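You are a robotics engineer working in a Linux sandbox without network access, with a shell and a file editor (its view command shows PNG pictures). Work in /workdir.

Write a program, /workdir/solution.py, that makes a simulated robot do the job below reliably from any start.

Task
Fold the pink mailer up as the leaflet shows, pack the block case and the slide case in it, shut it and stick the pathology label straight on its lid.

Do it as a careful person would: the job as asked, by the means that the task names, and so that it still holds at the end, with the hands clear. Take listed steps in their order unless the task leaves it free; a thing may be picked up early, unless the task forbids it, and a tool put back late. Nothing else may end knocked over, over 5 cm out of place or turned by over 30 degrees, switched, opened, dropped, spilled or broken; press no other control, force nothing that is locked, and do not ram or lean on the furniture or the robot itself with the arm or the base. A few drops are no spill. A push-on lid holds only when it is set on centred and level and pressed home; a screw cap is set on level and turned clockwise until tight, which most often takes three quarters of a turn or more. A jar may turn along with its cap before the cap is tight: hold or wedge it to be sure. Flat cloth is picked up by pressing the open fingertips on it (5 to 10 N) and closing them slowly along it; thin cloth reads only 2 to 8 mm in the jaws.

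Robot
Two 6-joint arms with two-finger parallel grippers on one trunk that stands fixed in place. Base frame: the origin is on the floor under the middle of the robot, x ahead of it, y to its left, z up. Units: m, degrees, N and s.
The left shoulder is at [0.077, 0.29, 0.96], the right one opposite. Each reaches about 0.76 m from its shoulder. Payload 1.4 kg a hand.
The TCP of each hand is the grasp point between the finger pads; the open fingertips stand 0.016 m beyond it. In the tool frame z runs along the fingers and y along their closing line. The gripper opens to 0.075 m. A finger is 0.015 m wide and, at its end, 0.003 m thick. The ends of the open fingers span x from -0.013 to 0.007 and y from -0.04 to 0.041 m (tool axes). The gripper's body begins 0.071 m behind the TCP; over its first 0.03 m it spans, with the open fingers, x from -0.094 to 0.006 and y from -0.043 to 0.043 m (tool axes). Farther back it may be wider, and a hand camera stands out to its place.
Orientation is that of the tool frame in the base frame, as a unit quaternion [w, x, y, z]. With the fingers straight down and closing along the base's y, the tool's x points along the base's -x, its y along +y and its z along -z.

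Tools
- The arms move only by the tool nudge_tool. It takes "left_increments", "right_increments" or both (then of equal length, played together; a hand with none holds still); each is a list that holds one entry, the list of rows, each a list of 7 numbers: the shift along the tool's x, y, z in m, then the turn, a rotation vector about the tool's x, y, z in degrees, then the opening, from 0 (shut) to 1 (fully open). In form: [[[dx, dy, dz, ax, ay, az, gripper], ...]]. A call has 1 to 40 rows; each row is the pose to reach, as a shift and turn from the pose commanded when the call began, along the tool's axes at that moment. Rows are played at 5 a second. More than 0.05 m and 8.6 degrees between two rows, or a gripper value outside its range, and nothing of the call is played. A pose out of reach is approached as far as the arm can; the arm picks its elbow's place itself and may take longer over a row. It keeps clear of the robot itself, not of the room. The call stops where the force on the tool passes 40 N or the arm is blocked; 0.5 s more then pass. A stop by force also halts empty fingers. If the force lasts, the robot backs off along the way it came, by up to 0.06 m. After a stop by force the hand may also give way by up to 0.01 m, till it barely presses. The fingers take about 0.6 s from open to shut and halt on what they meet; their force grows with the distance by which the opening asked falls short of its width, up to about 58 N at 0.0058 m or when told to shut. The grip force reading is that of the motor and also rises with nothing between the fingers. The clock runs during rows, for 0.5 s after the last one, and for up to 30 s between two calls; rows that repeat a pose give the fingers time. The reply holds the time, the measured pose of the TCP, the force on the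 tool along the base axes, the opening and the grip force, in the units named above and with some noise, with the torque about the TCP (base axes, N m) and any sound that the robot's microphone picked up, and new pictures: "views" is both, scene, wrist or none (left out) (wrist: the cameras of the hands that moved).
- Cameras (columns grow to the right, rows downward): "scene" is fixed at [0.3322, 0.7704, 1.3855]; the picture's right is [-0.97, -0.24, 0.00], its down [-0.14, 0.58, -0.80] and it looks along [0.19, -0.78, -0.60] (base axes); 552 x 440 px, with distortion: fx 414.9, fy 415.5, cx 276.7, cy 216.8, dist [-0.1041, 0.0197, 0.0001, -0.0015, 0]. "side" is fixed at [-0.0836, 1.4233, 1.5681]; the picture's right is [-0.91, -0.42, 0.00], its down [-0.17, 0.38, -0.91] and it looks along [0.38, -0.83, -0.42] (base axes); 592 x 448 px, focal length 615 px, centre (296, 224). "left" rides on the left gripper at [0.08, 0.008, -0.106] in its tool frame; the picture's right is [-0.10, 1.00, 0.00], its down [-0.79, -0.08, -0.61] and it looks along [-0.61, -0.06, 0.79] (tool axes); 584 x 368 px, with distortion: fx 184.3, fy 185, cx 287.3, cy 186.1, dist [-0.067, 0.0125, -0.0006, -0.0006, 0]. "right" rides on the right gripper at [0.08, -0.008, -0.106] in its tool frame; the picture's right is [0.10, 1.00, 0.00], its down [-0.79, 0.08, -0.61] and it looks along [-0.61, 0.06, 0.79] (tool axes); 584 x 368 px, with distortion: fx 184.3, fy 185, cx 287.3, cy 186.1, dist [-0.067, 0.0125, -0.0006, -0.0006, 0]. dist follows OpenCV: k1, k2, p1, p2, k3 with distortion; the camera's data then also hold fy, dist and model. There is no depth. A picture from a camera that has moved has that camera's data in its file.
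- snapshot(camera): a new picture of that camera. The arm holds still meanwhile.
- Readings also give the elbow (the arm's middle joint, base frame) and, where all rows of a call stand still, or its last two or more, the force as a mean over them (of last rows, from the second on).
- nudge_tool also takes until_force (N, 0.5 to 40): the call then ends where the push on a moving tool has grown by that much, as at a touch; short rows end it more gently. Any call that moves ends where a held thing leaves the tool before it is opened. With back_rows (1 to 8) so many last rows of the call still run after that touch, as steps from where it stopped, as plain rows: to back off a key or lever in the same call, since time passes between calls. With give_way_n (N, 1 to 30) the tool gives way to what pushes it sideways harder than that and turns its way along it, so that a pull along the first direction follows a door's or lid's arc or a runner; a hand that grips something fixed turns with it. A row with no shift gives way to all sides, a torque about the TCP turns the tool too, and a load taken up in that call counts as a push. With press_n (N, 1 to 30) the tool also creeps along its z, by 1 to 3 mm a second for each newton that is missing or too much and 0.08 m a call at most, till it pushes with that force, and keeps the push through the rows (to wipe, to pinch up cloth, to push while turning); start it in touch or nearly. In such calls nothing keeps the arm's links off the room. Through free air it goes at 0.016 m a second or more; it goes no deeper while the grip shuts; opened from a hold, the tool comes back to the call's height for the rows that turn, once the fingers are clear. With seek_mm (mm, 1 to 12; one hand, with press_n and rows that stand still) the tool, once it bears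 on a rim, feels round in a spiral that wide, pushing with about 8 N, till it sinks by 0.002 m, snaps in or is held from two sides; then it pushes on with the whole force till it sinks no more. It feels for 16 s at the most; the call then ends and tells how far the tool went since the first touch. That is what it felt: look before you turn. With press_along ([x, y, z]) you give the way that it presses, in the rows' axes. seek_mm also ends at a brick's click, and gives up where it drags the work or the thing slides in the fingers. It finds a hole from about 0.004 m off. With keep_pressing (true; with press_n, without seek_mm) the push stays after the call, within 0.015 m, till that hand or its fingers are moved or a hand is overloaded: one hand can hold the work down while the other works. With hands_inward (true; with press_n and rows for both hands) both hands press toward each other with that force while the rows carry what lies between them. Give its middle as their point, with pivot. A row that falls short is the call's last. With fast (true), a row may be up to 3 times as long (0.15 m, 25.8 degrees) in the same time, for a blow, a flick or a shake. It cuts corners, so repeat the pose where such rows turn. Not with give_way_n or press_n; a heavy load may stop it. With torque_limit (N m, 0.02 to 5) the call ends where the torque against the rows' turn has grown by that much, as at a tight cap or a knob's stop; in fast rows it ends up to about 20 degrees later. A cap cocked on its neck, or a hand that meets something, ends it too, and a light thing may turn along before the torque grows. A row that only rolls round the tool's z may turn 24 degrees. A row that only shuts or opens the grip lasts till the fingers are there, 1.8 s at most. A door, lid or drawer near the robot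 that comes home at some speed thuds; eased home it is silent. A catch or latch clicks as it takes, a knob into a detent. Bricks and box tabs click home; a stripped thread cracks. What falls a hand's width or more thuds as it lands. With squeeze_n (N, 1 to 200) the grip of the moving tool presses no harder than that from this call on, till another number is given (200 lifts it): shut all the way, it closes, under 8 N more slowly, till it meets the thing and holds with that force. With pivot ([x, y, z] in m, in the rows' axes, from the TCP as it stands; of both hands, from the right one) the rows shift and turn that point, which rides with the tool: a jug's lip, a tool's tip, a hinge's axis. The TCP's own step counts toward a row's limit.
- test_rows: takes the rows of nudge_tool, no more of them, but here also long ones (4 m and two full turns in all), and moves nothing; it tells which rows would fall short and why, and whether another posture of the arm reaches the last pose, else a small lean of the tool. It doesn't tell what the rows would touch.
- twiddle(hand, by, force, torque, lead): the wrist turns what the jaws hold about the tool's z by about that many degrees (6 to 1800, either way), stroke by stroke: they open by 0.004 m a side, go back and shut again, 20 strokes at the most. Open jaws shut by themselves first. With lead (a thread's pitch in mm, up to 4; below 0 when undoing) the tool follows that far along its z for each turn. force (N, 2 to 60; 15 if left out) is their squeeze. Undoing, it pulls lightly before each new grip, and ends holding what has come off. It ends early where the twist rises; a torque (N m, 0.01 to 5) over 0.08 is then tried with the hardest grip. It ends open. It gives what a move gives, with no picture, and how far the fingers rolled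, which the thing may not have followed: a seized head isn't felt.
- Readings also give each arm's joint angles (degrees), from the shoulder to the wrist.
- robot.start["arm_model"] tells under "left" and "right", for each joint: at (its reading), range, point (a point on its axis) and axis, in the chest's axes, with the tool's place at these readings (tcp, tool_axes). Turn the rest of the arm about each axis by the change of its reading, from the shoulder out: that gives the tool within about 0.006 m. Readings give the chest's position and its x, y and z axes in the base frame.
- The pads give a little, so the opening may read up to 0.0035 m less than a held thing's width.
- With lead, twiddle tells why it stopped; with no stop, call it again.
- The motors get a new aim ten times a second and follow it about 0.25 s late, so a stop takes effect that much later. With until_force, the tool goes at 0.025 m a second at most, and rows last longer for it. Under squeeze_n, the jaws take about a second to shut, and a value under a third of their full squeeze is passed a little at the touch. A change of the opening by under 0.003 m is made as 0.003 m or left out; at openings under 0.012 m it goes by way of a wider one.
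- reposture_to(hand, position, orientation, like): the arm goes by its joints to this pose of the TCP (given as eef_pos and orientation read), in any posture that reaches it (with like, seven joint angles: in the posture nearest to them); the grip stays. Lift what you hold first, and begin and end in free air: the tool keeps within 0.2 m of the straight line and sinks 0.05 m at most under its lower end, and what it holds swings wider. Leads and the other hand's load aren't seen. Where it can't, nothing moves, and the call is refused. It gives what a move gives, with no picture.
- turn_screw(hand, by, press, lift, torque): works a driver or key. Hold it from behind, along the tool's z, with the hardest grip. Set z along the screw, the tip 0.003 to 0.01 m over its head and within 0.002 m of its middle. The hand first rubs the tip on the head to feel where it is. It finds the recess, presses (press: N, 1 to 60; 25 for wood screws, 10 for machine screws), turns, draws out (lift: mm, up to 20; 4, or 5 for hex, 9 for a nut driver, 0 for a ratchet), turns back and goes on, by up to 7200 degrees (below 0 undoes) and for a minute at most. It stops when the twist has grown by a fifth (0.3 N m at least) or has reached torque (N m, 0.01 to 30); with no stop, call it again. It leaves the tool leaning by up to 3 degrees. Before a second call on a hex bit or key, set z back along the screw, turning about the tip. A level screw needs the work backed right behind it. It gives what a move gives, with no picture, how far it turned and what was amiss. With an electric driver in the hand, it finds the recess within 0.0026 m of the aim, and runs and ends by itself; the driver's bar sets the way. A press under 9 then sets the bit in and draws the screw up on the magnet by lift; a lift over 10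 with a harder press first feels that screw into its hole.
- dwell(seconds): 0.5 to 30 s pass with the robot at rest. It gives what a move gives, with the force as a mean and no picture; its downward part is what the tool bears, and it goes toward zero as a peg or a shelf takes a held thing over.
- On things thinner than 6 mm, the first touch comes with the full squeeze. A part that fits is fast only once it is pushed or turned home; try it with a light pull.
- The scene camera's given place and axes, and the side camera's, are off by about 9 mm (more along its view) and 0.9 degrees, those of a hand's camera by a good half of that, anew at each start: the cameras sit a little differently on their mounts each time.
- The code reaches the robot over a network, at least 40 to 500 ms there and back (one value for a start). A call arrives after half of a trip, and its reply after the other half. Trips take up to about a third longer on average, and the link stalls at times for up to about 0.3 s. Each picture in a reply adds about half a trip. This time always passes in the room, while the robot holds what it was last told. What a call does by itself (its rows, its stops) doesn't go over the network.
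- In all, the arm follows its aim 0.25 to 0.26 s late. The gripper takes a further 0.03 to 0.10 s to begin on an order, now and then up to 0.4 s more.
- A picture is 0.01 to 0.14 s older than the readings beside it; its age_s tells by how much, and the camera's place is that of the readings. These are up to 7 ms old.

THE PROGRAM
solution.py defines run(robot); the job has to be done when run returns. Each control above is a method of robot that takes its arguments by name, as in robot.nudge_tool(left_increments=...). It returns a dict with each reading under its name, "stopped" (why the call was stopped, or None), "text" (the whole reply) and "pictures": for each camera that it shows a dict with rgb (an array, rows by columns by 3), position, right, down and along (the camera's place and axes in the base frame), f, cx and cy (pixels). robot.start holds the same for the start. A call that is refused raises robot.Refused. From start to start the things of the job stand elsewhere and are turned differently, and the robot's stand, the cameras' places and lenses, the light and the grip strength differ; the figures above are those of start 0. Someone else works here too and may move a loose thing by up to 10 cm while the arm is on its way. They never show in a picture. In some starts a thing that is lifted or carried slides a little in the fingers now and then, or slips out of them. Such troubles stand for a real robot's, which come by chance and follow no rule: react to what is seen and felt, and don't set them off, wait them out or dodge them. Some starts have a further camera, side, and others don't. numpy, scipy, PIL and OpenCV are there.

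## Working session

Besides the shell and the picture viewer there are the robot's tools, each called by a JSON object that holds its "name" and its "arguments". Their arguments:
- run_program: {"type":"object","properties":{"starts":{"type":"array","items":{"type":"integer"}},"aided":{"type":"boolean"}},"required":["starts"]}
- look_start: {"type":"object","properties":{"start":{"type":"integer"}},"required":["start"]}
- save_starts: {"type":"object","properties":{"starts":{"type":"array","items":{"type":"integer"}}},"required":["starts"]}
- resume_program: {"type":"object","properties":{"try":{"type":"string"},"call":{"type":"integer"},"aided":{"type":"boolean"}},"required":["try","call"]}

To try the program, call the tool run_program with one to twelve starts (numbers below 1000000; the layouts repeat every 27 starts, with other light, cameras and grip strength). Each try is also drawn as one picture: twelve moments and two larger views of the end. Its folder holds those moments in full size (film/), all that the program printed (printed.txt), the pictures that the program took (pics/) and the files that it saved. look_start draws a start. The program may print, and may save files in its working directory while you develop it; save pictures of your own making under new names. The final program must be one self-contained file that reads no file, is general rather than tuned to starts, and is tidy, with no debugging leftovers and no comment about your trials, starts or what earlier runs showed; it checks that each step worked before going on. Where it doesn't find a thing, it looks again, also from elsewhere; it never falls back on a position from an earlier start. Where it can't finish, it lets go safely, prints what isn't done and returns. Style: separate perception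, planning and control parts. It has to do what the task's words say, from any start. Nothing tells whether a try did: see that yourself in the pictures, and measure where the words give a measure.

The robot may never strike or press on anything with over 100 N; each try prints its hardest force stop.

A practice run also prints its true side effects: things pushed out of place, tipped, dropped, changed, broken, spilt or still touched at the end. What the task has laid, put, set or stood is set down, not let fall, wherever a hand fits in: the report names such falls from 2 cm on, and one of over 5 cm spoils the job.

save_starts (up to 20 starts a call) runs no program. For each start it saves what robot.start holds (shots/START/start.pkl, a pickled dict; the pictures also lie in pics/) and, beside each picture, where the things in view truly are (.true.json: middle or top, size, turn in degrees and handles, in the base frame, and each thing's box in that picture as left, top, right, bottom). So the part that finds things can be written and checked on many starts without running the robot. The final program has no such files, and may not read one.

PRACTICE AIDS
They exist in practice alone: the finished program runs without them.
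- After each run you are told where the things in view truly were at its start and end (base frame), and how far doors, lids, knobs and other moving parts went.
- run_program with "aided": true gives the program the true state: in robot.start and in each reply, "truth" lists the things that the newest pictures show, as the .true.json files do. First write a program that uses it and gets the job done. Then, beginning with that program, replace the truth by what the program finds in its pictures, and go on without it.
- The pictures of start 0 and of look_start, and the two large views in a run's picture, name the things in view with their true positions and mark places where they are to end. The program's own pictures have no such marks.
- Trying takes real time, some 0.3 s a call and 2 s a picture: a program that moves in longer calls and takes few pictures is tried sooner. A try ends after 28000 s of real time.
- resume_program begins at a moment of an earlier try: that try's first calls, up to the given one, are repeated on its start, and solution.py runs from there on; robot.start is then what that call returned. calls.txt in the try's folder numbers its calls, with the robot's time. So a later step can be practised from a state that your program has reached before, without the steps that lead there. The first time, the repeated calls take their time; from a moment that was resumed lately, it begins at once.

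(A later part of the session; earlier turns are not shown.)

```bash
cd /workdir && for s in 1 2 4 8 17; do echo "--- $s"; grep "^==\|FAIL" runs/069_start$s/log.txt | cut -c1-90 | sed 's/| call//' | tr '\n' ';' | sed 's/== //g'; echo; done
```

```text
--- 1
sliding the blank into place  18 40s;sliding the blank into place  27 64s;studying the blank  36 76s;bending a front ear up  56 120s;bending a front ear up  70 152s;bending a front ear up  81 169s;bending the front wall up  92 187s;sliding the blank into place  107 217s;raising the front wall  117 234s;sliding the blank into place  138 265s;sliding the blank into place  148 282s;straightening the left front ear  157 293s;folding the front wall  178 339s;folding the left front ear  204 380s;bending the left back ear up  216 409s;bending the left back ear up  227 428s;bending the left back ear up  238 448s;bending the left back ear up  249 467s;bending the left back ear up  260 487s;bending the left back ear up  271 506s; FAILURE bending the left back ear up did not work ;end call 286 537s M(455 51 2|-92 t0) F=86 RFE=-10 LFE=93;
--- 2
sliding the blank into place  18 42s;sliding the blank into place  27 68s;studying the blank  36 81s;bending a front ear up  56 130s;bending the front wall up  70 164s;bending the front wall up  81 190s;sliding the blank into place  92 213s;raising the front wall  102 232s;straightening the left front ear  119 264s;folding the front wall  130 286s;folding the left front ear  148 322s;bending the left back ear up  160 354s;bending the left back ear up  171 376s;bending the left back ear up  185 403s;bending the left back ear up  199 432s;bending the left back ear up  213 460s;bending the left back ear up  227 489s; FAILURE bending the left back ear up did not work ;end call 245 532s M(407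 210 2|-93 t0) F=84 RFE=-12 LFE=93 LBE=42;
--- 4
sliding the blank into place  18 38s;sliding the blank into place  27 64s;sliding the blank into place  36 82s;studying the blank  45 96s;bending a front ear up  67 143s;bending a front ear up  81 173s;bending the front wall up  92 189s;bending the front wall up  103 210s;bending the front wall up  114 230s;raising the front wall  125 250s;straightening the left front ear  139 269s;folding the front wall  150 288s;folding the left front ear  174 325s;bending the left back ear up  190 359s;bending the left back ear up  205 382s;bending the left back ear up  216 399s;bending the left back ear up  227 416s;bending the left back ear up  238 433s;bending the left back ear up  249 450s; FAILURE bending the left back ear up did not work ;end call 264 479s M(405 94 1|-88 t0) F=85 RFE=-9? LFE=94;
--- 8
sliding the blank into place  18 37s;sliding the blank into place  27 64s;sliding the blank into place  36 80s;sliding the blank into place  45 97s;sliding the blank into place  54 112s;studying the blank  63 124s;bending a front ear up  85 170s;bending a front ear up  99 200s;bending a front ear up  110 216s;bending a front ear up  121 232s;bending a front ear up  132 249s;bending a front ear up  143 265s; FAILURE bending a front ear up did not work ;end call 158 293s M(415 147 2|-92 t0) LFE=36;
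--- 17
sliding the blank into place  18 46s;sliding the blank into place  27 73s;sliding the blank into place  36 89s;sliding the blank into place  45 109s;sliding the blank into place  54 132s;sliding the blank into place  63 148s;studying the blank  72 163s;bending a front ear up  94 222s;bending the front wall up  108 258s;raising the front wall  119 284s;sliding the blank into place  135 313s;straightening the left front ear  145 332s;folding the front wall  159 363s;folding the left front ear  185 414s;bending the left back ear up  201 456s;bending the left back ear up  216 485s;bending the left back ear up  227 508s;bending the left back ear up  238 531s;folding the left back ear  249 554s;folding the right front ear  269 586s;bending the right back ear up  284 628s;bending the right back ear up  299 660s;bending the right back ear up  310 684s;bending the right back ear up  321 707s;bending the right back ear up  332 731s;bending the right back ear up  343 754s; FAILURE bending the right back ear up did not work ;end call 358 792s M(424 43 2|-87 t0) F=85 RFE=92 LFE=92 LBE=99;
```

```bash
cd /workdir && cat dev/lib.py; cat src/d_see.py | sed -n 1,330p
```

```text
import glob,sys,pickle
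for _f in sorted(glob.glob('/workdir/src/[a-g]_*.py')): exec(compile(open(_f).read(),_f,'exec'))
np.set_printoptions(precision=1, suppress=True, linewidth=170)
LIB=1
class _A:
    def __init__(s,h): s.goal=PARK[h]; s.hand=h; s.offsets=np.zeros(6); s.gap=0; s.force=NO_FORCE
PL=Planner({h:_A(h) for h in HANDS})
import json,time,os
class _R:
    def __init__(s,start): s.start=start
def truth_of(s): return {t['name']:t for c in ('side','scene','left','right') if os.path.exists(f'/workdir/shots/{s}/pics/000_{c}.true.json') for t in json.load(open(f'/workdir/shots/{s}/pics/000_{c}.true.json'))['things']}
def tpose(t,z=None): return flat_pose(t['centre'][0]*1e3,t['centre'][1]*1e3,t['yaw'],t['centre'][2]*1e3-t['size'][2]*500 if z is None else z)
def draw(pic,faces,colour=pink,radius=2,zoom=1):
    im=np.clip(pic.rgb,0,255)[...,::-1]*(1-.0*pic.blocked[...,None]); im=(255*(im/255)**.8).astype(np.uint8); im[...,0][pic.blocked>.5]//=3
    im=cv2.resize(im,None,fx=zoom,fy=zoom,interpolation=cv2.INTER_CUBIC)
    if faces:
        e0=pic.expected_edges(faces)[0]; e,s=pic.find_edges(faces,colour,radius)
        for p,k in zip(e0.pixels,s): cv2.circle(im,tuple(int(v) for v in ((p+.5)*zoom-.5)*8),8,(0,int(255*k),int(255*(1-k))) if k>.3 else (255,0,0),-1,cv2.LINE_AA,3)
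    return im[::-1,::-1].copy()
def montage(ims,nc=3,name='a'):
    ims=list(ims)
    while len(ims)%nc: ims.append(ims[0]*0)
    cv2.imwrite(f'/workdir/v/{name}.png',np.vstack([np.hstack(ims[i:i+nc]) for i in range(0,len(ims),nc)]))
class _O: pass
def load_look(run,i):
    d=pickle.load(open(f'/workdir/runs/{run}/looks/{i:03d}.pkl','rb')); pics=[]
    for q in d['pics']:
        c=Camera.__new__(Camera); c.arm=_O(); c.arm.offsets=q['offsets']; c.arm.hand=q['hand']; c.error,c.given,c.focal=q['error'],q['given'],q['focal']
        p=Picture.__new__(Picture); p.camera,p.hand,p.joints,p.slack,p.jitter=c,q['hand'],q['joints'],q['slack'],np.zeros(6)
        p.rgb=np.float32(q['rgb']); p.soft=cv2.GaussianBlur(p.rgb,(0,0),1.2); p.blocked=np.float32(np.unpackbits(q['blocked'])[:256000].reshape(400,640)); pics.append(p)
    return d,pics
def true_thing(d,name): return tpose(d['truth']['pathology label' if name=='label' else name])
def scatter(x,y,v,lo,hi,xo=(),yo=(),title='',W=480,H=400):
    im=np.full((H,W,3),255,np.uint8); x0,x1,y0,y1=min(x),max(x),min(y),max(y); f=lambda a,b:(int(30+(a-x0)/(x1-x0)*(W-40)),int(H-20-(b-y0)/(y1-y0)*(H-40)))
    for a,b in zip(xo,yo): cv2.circle(im,f(a,b),1,(150,150,150),-1)
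    col=cv2.applyColorMap(np.uint8(np.clip((np.asarray(v)-lo)/(hi-lo),0,1)*255)[:,None],cv2.COLORMAP_JET)[:,0]
    for a,b,c in zip(x,y,col): cv2.circle(im,f(a,b),3,tuple(map(int,c)),-1)
    cv2.putText(im,'%s x %.0f..%.0f y %.0f..%.0f'%(title,x0,x1,y0,y1),(5,14),0,.5,(0,0,0)); return im
# ----------------------------------------------------------------------------------------------
# Perception
# ----------------------------------------------------------------------------------------------

CANVAS = np.array([640, 400])
CONTRAST = np.array([[1 / 3, 1.5, 0], [1 / 3, -1.5, -1], [1 / 3, 0, 1]], np.float32)
TABLE_COLOUR = np.array([172, 186, 176])
OFFSET_SPREAD = np.array([0.6, 0.6, 0.8, 2.5, 2.5, 2.5])
MOUNT_SPREAD = np.array([4, 4, 4, 0.35, 0.35, 0.35])
JOINT_SLACK = np.array([0.08, 0.1, 0.1, 0.15, 0.15, 0.15])
CLEARLY = 0.45
CELL = 2.0
GRID = np.dstack(np.meshgrid(np.arange(150, 880, CELL), np.arange(-520, 660, CELL), indexing='ij'))

# A flat piece of a thing: its pose, its shape and which of its edge points can be told in a picture.
Face = namedtuple('Face', 'frame sheet shown')
# Points of a thing's edges (by face, and in that face's frame) and where a picture shows them.
Edges = namedtuple('Edges', 'faces points pixels normals weights')


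def ramp(values, low, high):
    return np.clip((values - low) / (high - low), 0, 1)


def tints(rgb):
    """Brightness, and how much redder and bluer than green."""
    red, green, blue = np.moveaxis(rgb, -1, 0)
    return rgb.mean(-1), (red - green) / (red + green + 10), (blue - green) / (blue + green + 10)


def pink(rgb):
    _, red, blue = tints(rgb)
    return ramp(red, 0.05, 0.1) * ramp(blue, -0.2, -0.1)


def yellow(rgb):
    _, red, blue = tints(rgb)
    return ramp(red, -0.04, 0.02) * ramp(blue, -0.15, -0.35)


def green(rgb):
    _, red, blue = tints(rgb)
    return ramp(np.maximum(red, blue), -0.05, -0.085)


def white(rgb):
    brightness, red, blue = tints(rgb)
    return ramp(brightness, 90, 130) * ramp(red, 0.1, 0.06) * ramp(red, -0.025, -0.01) * ramp(blue, -0.2, -0.1)


def table_top(rgb):
    brightness, red, blue = tints(rgb)
    return (brightness > 80) & (-0.08 < red) & (red + blue < -0.032) & (-0.08 < blue) & (blue < 0) & (red < -0.012)


COLOURS = {'block case': yellow, 'slide case': green, 'label': white}


class Sheet:
    """A polygon with points along its edges and all over it."""

    def __init__(self, outline, thickness=0.0):
        self.thickness, self.low = thickness, outline.min(0)
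        self.mask = np.zeros(np.ceil(2 * np.ptp(outline, axis=0)[::-1]).astype(int), np.uint8)
        cv2.fillPoly(self.mask, [np.round(2 * (outline - self.low)).astype(np.int32)], 1)
        points, normals = [], []
        for start, end in zip(outline, np.roll(outline, -1, 0)):
            count = int(np.linalg.norm(end - start) / 4)
            points += list(np.linspace(start, end, count + 1)[1:-1])
            normals += [unit((end - start)[::-1] * (1, -1))] * max(count - 1, 0)
        self.points, self.normals = np.array(points), np.array(normals)
        self.normals[outline_distance(outline, self.points + 0.2 * self.normals) < 0] *= -1
        spots = self.low + np.ptp(outline, axis=0) * np.random.default_rng(0).random((self.mask.size // 400, 2))
        self.spots = spots[self.covers(spots)]

    def covers(self, spots):
        cells = np.floor(2 * (spots - self.low))
        within = (cells >= 0).all(1) & (cells < self.mask.shape[::-1]).all(1)
        within[within] = self.mask[tuple(cells[within].astype(int).T[::-1])]
        return within


def rectangle(length, width):
    return Sheet(np.array([(-1, -1), (1, -1), (1, 1), (-1, 1)]) * (length, width) / 2)


SHEETS = {name: Sheet(panel.outline, CARD) for name, panel in PANELS.items()}
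CREASE_POINTS = {name: {crease: SHEETS[PANELS[crease].parent if crease == name else crease].covers(
    sheet.points + sheet.normals) for crease in CREASES if name in (crease, PANELS[crease].parent)}
    for name, sheet in SHEETS.items()}



def mailer_faces(mailer, skip=()):
    """A crease shows only where it is folded, and less exactly than a cut edge."""
    faces = []
    for name, frame in mailer.frames().items():
        shown = np.full(len(SHEETS[name].points), float(name not in skip))
        for crease, points in CREASE_POINTS[name].items():
            shown[points] *= 0.4 * (abs(mailer.angles[crease]) > 35)
        faces.append(Face(frame, SHEETS[name], shown))
    return faces


def block_faces(length, width, height):
    parts = [(pose(position=height * Z), rectangle(length, width))]
    for sign in (-1, 1) if height else ():
        parts += [(pose(turn(X, 90), (0, sign * width / 2, height / 2)), rectangle(length, height)),
                  (pose(turn(Y, 90), (sign * length / 2, 0, height / 2)), rectangle(height, width))]
    return [Face(frame, sheet, np.ones(len(sheet.points))) for frame, sheet in parts]


THING_FACES = {name: block_faces(*size) for name, size in SIZES.items()}


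def thing_faces(name, place):
    return [face._replace(frame=place @ face.frame) for face in THING_FACES[name]]


def first_hits(faces, eye, rays):
    """After how many of its lengths each ray meets a face."""
    nearest = np.full(len(rays), np.inf)
    for frame, sheet, _ in faces:
        start, directions = (eye - frame[:3, 3]) @ frame[:3, :3], rays @ frame[:3, :3]
        along = (sheet.thickness / 2 - start[2]) / (directions[:, 2] + 1e-12)
        met = (along > 0) & (along < nearest) & sheet.covers(start[:2] + along[:, None] * directions[:, :2])
        nearest[met] = along[met]
    return nearest


def camera_pose(data):
    return pose(Rotation.from_matrix(np.column_stack([data['right'], data['down'], data['along']])).as_matrix(),
                np.multiply(data['position'], 1000))


class Camera:
    """A hand's camera: its lens, its colour cast and its place on the hand."""

    def __init__(self, arm, reply):
        data = reply['pictures'][arm.hand]
        self.arm, self.focal = arm, data['f']
        self.given = inverse(read_tool(reply, arm.hand)) @ camera_pose(data)
        self.error = np.zeros(6)
        lens = np.array([[data['f'], 0, data['cx'] - 0.5], [0, data.get('fy', data['f']), data['cy'] - 0.5], [0, 0, 1]])
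        plain = np.array([[self.focal, 0, CANVAS[0] / 2], [0, self.focal, CANVAS[1] / 2], [0, 0, 1]])
        self.maps = cv2.initUndistortRectifyMap(lens, np.array(data.get('dist', np.zeros(5)), float), None, plain,
                                                tuple(map(int, CANVAS)), cv2.CV_32FC1)
        self.outside = self.straighten(np.ones(data['rgb'].shape[:2])) < 0.99
        self.gains = None

    def balanced(self, rgb, eye):
        """A picture freed of the cast that the table shows in the camera's first picture."""
        if self.gains is None:
            pixels = self.project(eye, np.array(list(product(range(300, 700, 8), range(-350, 400, 8), [TABLE]))))
            colours = rgb[tuple(pixels[((pixels >= 0) & (pixels < CANVAS)).all(1)].astype(int).T[::-1])]
            colours = colours[colours.mean(1) > 0.75 * np.percentile(colours.mean(1), 90)]
            red = tints(colours)[1]
            self.gains = np.float32(TABLE_COLOUR / np.median(colours[red < np.percentile(red, 10) + 0.05], 0))
        return rgb * self.gains

    def straighten(self, image):
        return cv2.remap(np.asarray(image, np.float32), *self.maps, cv2.INTER_LINEAR)

    def project(self, eye, points):
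        """Pixels of points, for a pose of the camera. Points behind it land far outside the picture."""
        local = (points - eye[:3, 3]) @ eye[:3, :3]
        return np.where(local[..., 2:] > 10, self.focal * local[..., :2] / np.maximum(local[..., 2:], 10) + CANVAS / 2, -999)


class Picture:
    """A picture without distortion or colour cast, and the arm's posture in which it was taken."""

    def __init__(self, camera, data, arms):
        arm = camera.arm
        self.camera, self.hand = camera, arm.hand
        self.joints = solve(arm.hand, camera_pose(data) @ inverse(camera.given))
        self.slack = JOINT_SLACK + 0.3 * abs(yielding(arm.hand, self.joints, arm.force))
        self.jitter = np.zeros(6)
        self.rgb = camera.balanced(cv2.GaussianBlur(camera.straighten(data['rgb']), (0, 0), 0.6), self.eye())
        self.soft = cv2.GaussianBlur(self.rgb, (0, 0), 1.2)
        points = np.vstack([apply(each.tool, hand_cloud(each.width)) for each in arms.values()])
        depths = (points - self.eye()[:3, 3]) @ self.eye()[:3, 2]
        hands = np.zeros(CANVAS[::-1], np.uint8)
        for pixel, depth in zip(camera.project(self.eye(), points).astype(int), depths):
            if depth > 30:
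                cv2.circle(hands, tuple(map(int, pixel)), int(camera.focal * (8 if camera.error.any() else 16) / depth), 1, -1)
        brightness, red, blue = tints(self.soft)
        hands &= (brightness < 110) & (abs(red) < 0.085) & (abs(blue) < 0.06)
        hands = cv2.morphologyEx(hands, cv2.MORPH_OPEN, np.ones((3, 3)))
        self.blocked = cv2.dilate(hands | camera.outside, np.ones((7, 7)), borderValue=1).astype(np.float32)

    def eye(self, jitter=None, offsets=None, error=None):
        """The camera's true pose, as far as it is known."""
        camera = self.camera
        joints = self.joints + (self.jitter if jitter is None else jitter)
        joints = joints + (camera.arm.offsets if offsets is None else offsets)
        return forward(self.hand, joints) @ camera.given @ from_twist(camera.error if error is None else error)

    def sample(self, image, pixels, border=0):
        flat = np.reshape(pixels, (len(pixels), -1, 2)).astype(np.float32)
        values = cv2.remap(image, flat, None, cv2.INTER_LINEAR, borderValue=border)
        return values.reshape(*pixels.shape[:-1], *image.shape[2:])

    def plan_view(self, colour, z):
        """Which cells of the grid have a colour, if all that is seen lay at one height."""
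        pixels = self.camera.project(self.eye(), np.dstack([GRID, np.full(GRID.shape[:2], z)]))
        return np.uint8(self.sample(np.float32(colour(self.soft) * (1 - self.blocked)), pixels) > 0.5)

    def expected_edges(self, faces):
        """The edge points of a thing that nothing hides, and which of them lie on its outline."""
        eye, parts = self.eye(), []
        for index, (frame, sheet, shown) in enumerate(faces):
            local = apply(inverse(frame), eye[:3, 3])
            points = np.c_[sheet.points, np.full(len(shown), sheet.thickness * (local[2] > 0))]
            facing = ramp(abs(unit(local - points)[:, 2]), 0.08, 0.25)
            outward = np.c_[sheet.normals, np.zeros(len(shown))] @ frame[:3, :3].T
            parts.append((np.full(len(shown), index), points, apply(frame, points), outward,
                          np.cross(frame[:3, 2], outward), shown * facing))
        indices, points, places, outward, along, weights = map(np.concatenate, zip(*parts))
        pixels = self.camera.project(eye, places)
        along = self.camera.project(eye, places + along) - pixels
        normals = unit(along[:, ::-1] * (1, -1))
        normals *= np.sign(((self.camera.project(eye, places + outward) - pixels) * normals).sum(1))[:, None]
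        weights = weights * np.minimum(np.linalg.norm(along, axis=1), 1)
        rays = places - outward - eye[:3, 3]
        seen = (weights > 0) & (self.sample(self.blocked, pixels, 1) < 0.5)
        seen[seen] = (1 - first_hits(faces, eye[:3, 3], rays[seen])) * np.linalg.norm(rays[seen], axis=1) < 2.5
        outermost = np.isinf(self.depths(faces, (pixels + 5 * normals)[seen]))
        return Edges(indices[seen], points[seen], pixels[seen], normals[seen], weights[seen]), outermost

    def depths(self, faces, pixels):
        """How far ahead of the camera a thing is at some pixels."""
        eye = self.eye()
        rays = np.c_[(pixels - CANVAS / 2) / self.camera.focal, np.ones(len(pixels))]
        return first_hits(faces, eye[:3, 3], rays @ eye[:3, :3].T)

    def find_edges(self, faces, colour, radius):
        """Move each expected edge point to the best step nearby that has the thing's colour on its inner side.

        Returns the edges and how well each is borne out."""
        edges, outermost = self.expected_edges(faces)
        if not len(edges.faces):
            return edges, edges.weights
        offsets = np.arange(-radius - 2.5, radius + 2.6, 0.5)
        lines = edges.pixels[:, None] + offsets[:, None] * edges.normals[:, None]
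        along = edges.normals[:, None, ::-1] * (1.5, -1.5)
        profiles = sum(self.sample(self.rgb, lines + side * along) for side in (-1, 0, 1)) / 3
        steps = np.linalg.norm((profiles[:, 6:-2] - profiles[:, 2:-6]) @ CONTRAST, axis=2)
        before, step, after = steps[:, :-2], steps[:, 1:-1], steps[:, 2:]
        coloured, offsets = colour(profiles), offsets[5:-5]
        support = (ramp(step / (profiles[:, 1:-9].mean(2) + 20), 0.025, 0.12) * (step >= before) * (step > after)
                   * coloured[:, 1:-9] * (1 - 0.9 * outermost[:, None] * coloured[:, 10:])
                   * (1 - self.sample(self.blocked, lines, 1)[:, 5:-5]))
        merit = support * np.exp(-0.7 * (offsets / radius) ** 2) * step ** 0.15
        best = np.arange(len(merit)), merit.argmax(1)
        shift = offsets[best[1]] + np.clip(((after - before) / (8 * step - 4 * (before + after) + 1e-6))[best], -0.3, 0.3)
        return edges._replace(pixels=edges.pixels + shift[:, None] * edges.normals), support[best]

    def misses(self, edges, faces, eye):
        """By how many pixels a thing's edges miss those found."""
        frames = np.array([face.frame for face in faces])[edges.faces]
        places = np.einsum('nij,nj->ni', frames[:, :3, :3], edges.points) + frames[:, :3, 3]
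        return ((self.camera.project(eye, places) - edges.pixels) * edges.normals).sum(1)

    def agreement(self, faces, colour):
        """A score of how well a thing's edges and outline fit the picture."""
        edges, support = self.find_edges(faces, colour, 1.5)
        pixels = 5 * np.argwhere(self.blocked[::5, ::5] < 0.5)[:, ::-1]
        columns, rows = pixels[np.isfinite(self.depths(faces, pixels))].T
        return edges.weights @ (support - 0.45) + 0.5 * (colour(self.soft[rows, columns]) - 0.5).sum()


def descend(misses, weights, values, spread, scale, steps=2):
    """Robust least squares, with each value held toward zero by its spread."""
    for _ in range(steps):
        errors = misses(values)
        slopes = np.array([misses(values + 0.01 * row) - errors for row in np.eye(len(values))]).T / 0.01
        change = np.zeros(len(values))
        for _ in range(4):
            trust = weights / (1 + ((errors + slopes @ change) / scale) ** 2)
            information = slopes.T @ (slopes * trust[:, None]) + np.diag(spread ** -2.0)
            change = -np.linalg.solve(information, slopes.T @ (trust * errors) + values / spread ** 2)
        values = values + change
    return values


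Fit = namedtuple('Fit', 'values support edges')
Sighting = namedtuple('Sighting', 'place support')


def fit(pictures, make, spread, colour, radii, slack=0.0):
    """Fit a thing's edges to pictures. make gives its faces for some values near zero."""
    count = len(spread)
    spread = np.r_[spread, np.ravel([picture.slack + slack for picture in pictures])]
    values = np.r_[np.zeros(count), np.ravel([picture.jitter for picture in pictures])]

    def misses(values):
        faces, jitters = make(values[:count]), values[count:].reshape(-1, 6)
        return np.concatenate([picture.misses(each, faces, picture.eye(jitter))
                               for picture, each, jitter in zip(pictures, edges, jitters)])

    for radius in radii:
        faces = make(values[:count])
        edges, supports = zip(*(picture.find_edges(faces, colour, radius) for picture in pictures))
        expected = sum(each.weights.sum() for each in edges)
        edges = [each._replace(weights=each.weights * support) for each, support in zip(edges, supports)]
        weights = np.concatenate([each.weights for each in edges])
        values = descend(misses, weights, values, spread, 0.3 + radius / 5, 1)
        for picture, jitter in zip(pictures, values[count:].reshape(-1, 6)):
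            picture.jitter = jitter
    return Fit(values[:count], weights @ (abs(misses(values)) < 1.2) / (expected + 10), edges)


def moved(place, values):
    """A pose shifted by the first three values, then turned about the vertical by the fourth."""
    return pose(turn(Z, values[3]) @ place[:3, :3], place[:3, 3] + values[:3])


def find_mailer(pictures, mailer, reach, swing):
    """Search roughly for the mailer, within a distance and a turn of where it was."""
    points = np.vstack([apply(frame, np.pad(sheet.spots, ((0, 0), (0, 1))))
                        for frame, sheet, _ in mailer_faces(Mailer(pose(), mailer.angles))])
    points = points[np.linspace(0, len(points) - 1, 400).astype(int)]
    images = [(2 * cv2.GaussianBlur(pink(picture.soft), (0, 0), 1.5) - 1) * (1 - picture.blocked) for picture in pictures]
    place = mailer.place
    for step, turn_step in ((reach / 14, swing / 15 + 2), (reach / 60, swing / 60 + 0.5)):
        shifts = np.arange(-reach, reach + step / 2, step)
        places = np.float32(place[:3, 3] + list(product(shifts, shifts, [0])))
        yaws = yaw_of(place) + np.arange(-swing, swing + turn_step / 2, turn_step)
        scores = np.array([sum(picture.sample(image, picture.camera.project(
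```

```bash
cd /workdir && for s in 1 4 17; do echo "--- $s"; sed -n '/bending the left back ear/,$p' runs/069_start$s/log.txt | grep -v "choose\|visit\|park" | head -24 | cut -c1-170; done
```

```text
--- 1
== bending the left back ear up | call 216 409s
   217 hold_down<hold_floor R[30 18 -4] e[2.3 -4.2 -6.5] F[-1 2 28] w0.0 g42
   219 travel<catch L[-114 74 6] e[-0.5 -2.4 1.7] F[0 -0 7] w41.8 || 
   221 catch<start_ear L[-69 66 23] e[44.7 -9.5 16.8] F[-0 3 0] w42.0 || 
   223 catch<start_ear L[-62 61 35] e[22.6 -16.1 -12.9] F[-1 -3 0] w42.0 || 
   224 rise<start_ear L[-110 75 45] e[3.3 -1.6 -7.0] F[-0 -2 -1] w42.0
 SEE#33 0.81 1s [442.6 52.1 -91.1] moved[1.3 -0.7 0.0]-0.0 F=85 RFE=-10 LFE=93
   true M(454 51 1|-92 t0) F=86 RFE=-10 LFE=93 | err [-0.7 -11.4 -2.6]0.9  
== bending the left back ear up | call 227 428s
   228 hold_down<hold_floor R[29 19 -4] e[2.4 -4.2 -6.5] F[-1 0 29] w0.0 g42
   230 travel<catch L[-114 73 5] e[0.2 -3.0 1.3] F[-0 0 6] w41.8 || 
   232 catch<start_ear L[-71 65 24] e[42.6 -11.0 18.2] F[-1 -3 0] w42.0 || 
   234 catch<start_ear L[-64 60 37] e[20.6 -16.2 -10.9] F[-1 -4 1] w42.0 || 
   235 rise<start_ear L[-110 75 47] e[3.3 -1.1 -4.6] F[0 0 -1] w42.0
 SEE#34 0.81 1s [442.6 52.1 -91.1] moved[-0.1 0.0 0.0]0.0 F=85 RFE=-10 LFE=93
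   true M(454 51 1|-92 t0) F=86 RFE=-10 LFE=93 | err [-0.7 -11.4 -2.6]0.9  
== bending the left back ear up | call 238 448s
   239 hold_down<hold_floor R[29 19 -4] e[2.4 -4.3 -6.6] F[-1 1 28] w0.0 g42
   241 travel<catch L[-114 74 6] e[-0.1 -1.6 1.5] F[1 -5 6] w41.8 || 
   243 catch<start_ear L[-70 65 21] e[43.7 -10.6 15.7] F[-0 0 0] w42.0 || 
   245 catch<start_ear L[-62 61 36] e[23.0 -15.4 -12.0] F[-1 -4 1] w42.0 || 
   246 rise<start_ear L[-110 71 46] e[3.5 -5.7 -5.6] F[0 -1 -2] w42.0
 SEE#35 0.80 1s [442.5 52.0 -91.0] moved[0.1 -0.1 0.0]0.0 F=85 RFE=-9 LFE=92
   true M(453 51 1|-92 t0) F=86 RFE=-10 LFE=93 | err [-0.7 -10.5 -2.6]1.0  
--- 4
== bending the left back ear up | call 190 359s
   191 let_up<hold_down R[26 24 27] e[-0.2 -0.5 -1.3] F[-1 2 -1] w0.0 g41
   192 travel<approach R[24 21 22] e[-0.8 -3.3 1.5] F[1 -3 0] w0.0 g41
 SEE#26 0.84 0s [415.5 95.6 -88.3] moved[-0.5 -0.1 0.0]0.2 F=85 RFE=-7 LFE=93
   true M(405 96 2|-88 t0) F=85 RFE=-9 LFE=94 | err [0.7 10.5 -3.6]-0.3  
   195 hold_down<hold_floor R[34 16 -7] e[9.3 -8.2 -10.1] F[2 -2 30] w0.0 g40
   197 travel<catch L[-115 72 4] e[-1.3 -4.4 0.5] F[-1 -1 6] w41.9 || 
   199 catch<start_ear L[-99 62 10] e[15.2 -13.8 5.9] F[-1 -0 -0] w42.2 || 
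   201 catch<start_ear L[-65 60 36] e[20.2 -16.6 -11.5] F[-0 -0 -1] w42.2 || 
   202 rise<start_ear L[-112 75 47] e[1.4 -1.1 -3.6] F[0 1 -1] w42.2
 SEE#27 0.78 1s [415.3 94.4 -88.4] moved[0.8 -0.3 0.0]0.0 F=84 RFE=-6 LFE=93
   true M(405 96 1|-88 t0) F=85 RFE=-9 LFE=94 | err [2.0 10.2 -3.6]-0.4  
== bending the left back ear up | call 205 382s
   206 hold_down<hold_floor R[34 16 -7] e[9.3 -8.0 -10.1] F[1 -2 31] w0.0 g40
   208 travel<catch L[-115 73 4] e[-1.7 -3.2 0.3] F[-1 -3 6] w41.9 || 
   210 catch<start_ear L[-74 60 15] e[40.2 -16.1 10.4] F[0 -1 -1] w42.2 || 
   212 catch<start_ear L[-64 61 37] e[21.1 -15.6 -10.4] F[-0 0 0] w42.2 || 
   213 rise<start_ear L[-111 75 47] e[3.3 -1.0 -3.7] F[1 -0 -1] w42.2
 SEE#28 0.78 1s [415.6 94.8 -88.5] moved[-0.4 0.3 0.0]-0.1 F=84 RFE=-6 LFE=92
   true M(405 96 1|-88 t0) F=85 RFE=-9 LFE=94 | err [1.6 10.6 -3.6]-0.5  
== bending the left back ear up | call 216 399s
   217 hold_down<hold_floor R[34 16 -7] e[9.2 -7.9 -10.0] F[2 -2 31] w0.0 g41
   219 travel<catch L[-115 71 4] e[-1.2 -5.3 0.4] F[0 -2 6] w41.9 || 
   221 catch<start_ear L[-76 62 15] e[38.2 -13.6 10.8] F[0 -0 0] w42.2 || 
--- 17
== bending the left back ear up | call 201 456s
   202 let_up<hold_down R[26 28 25] e[0.2 1.4 -2.8] F[-1 2 -0] w0.0 g34
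   203 travel<approach R[23 21 21] e[-2.4 -2.6 0.3] F[1 -3 0] w0.0 g34
 SEE#32 0.84 0s [419.3 43.1 -88.2] moved[-0.6 0.8 0.0]-0.4 F=86 RFE=-9 LFE=92
   true M(423 43 1|-88 t0) F=85 RFE=-11 LFE=92 | err [-0.2 -3.7 -2.1]-0.2  
   206 hold_down<hold_floor R[31 19 -6] e[5.9 -5.2 -9.2] F[-1 0 29] w0.0 g34
   208 travel<catch L[-116 72 4] e[-2.2 -3.5 0.4] F[-0 -2 6] w42.5 || 
   210 catch<start_ear L[-102 63 9] e[12.0 -13.2 5.1] F[-4 -0 0] w42.9 || 
   212 catch<start_ear L[-66 59 37] e[18.5 -17.6 -10.3] F[-1 -2 -1] w42.5 || 
   213 rise<start_ear L[-111 74 47] e[3.1 -2.2 -3.4] F[-0 -0 -1] w42.5
 SEE#33 0.81 1s [418.0 41.5 -88.3] moved[1.0 -0.5 0.0]-0.5 F=84 RFE=-9 LFE=91
   true M(423 43 1|-88 t0) F=85 RFE=-11 LFE=92 | err [1.4 -5.0 -2.1]-0.3  
== bending the left back ear up | call 216 485s
   217 hold_down<hold_floor R[30 19 -7] e[6.1 -5.4 -9.6] F[-1 -0 30] w0.0 g34
   219 travel<catch L[-115 70 4] e[-0.9 -5.6 0.4] F[0 -0 6] w42.1 || 
   221 catch<start_ear L[-103 67 8] e[10.7 -9.0 4.0] F[-5 -1 -0] w42.9 || 
   223 catch<start_ear L[-66 62 37] e[19.0 -14.9 -10.4] F[0 -1 0] w42.5 || 
   224 rise<start_ear L[-110 72 48] e[3.6 -4.4 -2.4] F[1 1 -1] w42.5
 SEE#34 0.82 1s [418.5 41.1 -88.3] moved[0.3 0.5 0.0]0.0 F=84 RFE=-9 LFE=91
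   true M(423 43 1|-88 t0) F=85 RFE=-11 LFE=92 | err [1.7 -4.5 -2.1]-0.3  
== bending the left back ear up | call 227 508s
   228 hold_down<hold_floor R[30 19 -7] e[6.1 -5.3 -9.6] F[-1 -0 28] w0.0 g34
   230 travel<catch L[-116 69 4] e[-2.7 -7.3 0.3] F[-1 -4 7] w42.1 || 
   232 catch<start_ear L[-103 64 11] e[10.4 -11.7 7.1] F[-6 -1 0] w42.9 || LBE=3
```

```bash
cd /workdir && ls runs | tail -22 | tr '\n' ' '; ls runs/069_start1; for r in runs/05[5-9]_* runs/06[0-5]_*; do if grep -q "catch<" $r/log.txt 2>/dev/null; then echo "$r $(grep -c 'travel<catch' $r/log.txt)"; fi; done; ls dev | tr '\n' ' '
```

```text
058_start1 058_start17 058_start2 058_start20 058_start4 059_start20 059_start4 060_start20 061_start20 062_start20 063_start20 064_start20 065_start20 066_start20 067_start20 068_start20 069_start0 069_start1 069_start17 069_start2 069_start4 069_start8 calls.txt
ck_107.pkl
ck_117.pkl
ck_138.pkl
ck_148.pkl
ck_157.pkl
ck_178.pkl
ck_18.pkl
ck_204.pkl
ck_216.pkl
ck_227.pkl
ck_238.pkl
ck_249.pkl
ck_260.pkl
ck_27.pkl
ck_271.pkl
ck_36.pkl
ck_56.pkl
ck_70.pkl
ck_81.pkl
ck_92.pkl
film
film.png
log.txt
looks
pics
printed.txt
solution.py
runs/056_start17 3
runs/056_start20 5
runs/059_start20 40
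runs/062_start20 1
runs/063_start20 30
runs/064_start20 2
all.sh an1.py an2.py an3.py an4.py an5.py apart.py apart2.py apart3.py apart4.py apart5.py apart6.py base0.py blank.npy carve.py e1.py e10.py e2.py e3.py e4.py e5.py e6.py e7.py e8.py e9.py ed.py edges.json edges.py fake.py feas.py feas_steps.py film.py flat0.py geom.py kin0.py l.sh lay.py lib.py m0.py m1.py m2.py mot0.py p.sh pnp.pkl poses.pkl rect.py sph.pkl sr.py t1.py t2.py t3.py tab.py things.py trunk.pkl trunk.py trunk2.py trunk3.py trunk4.py trunk5.py x_sync.py x_trunk.py 
```

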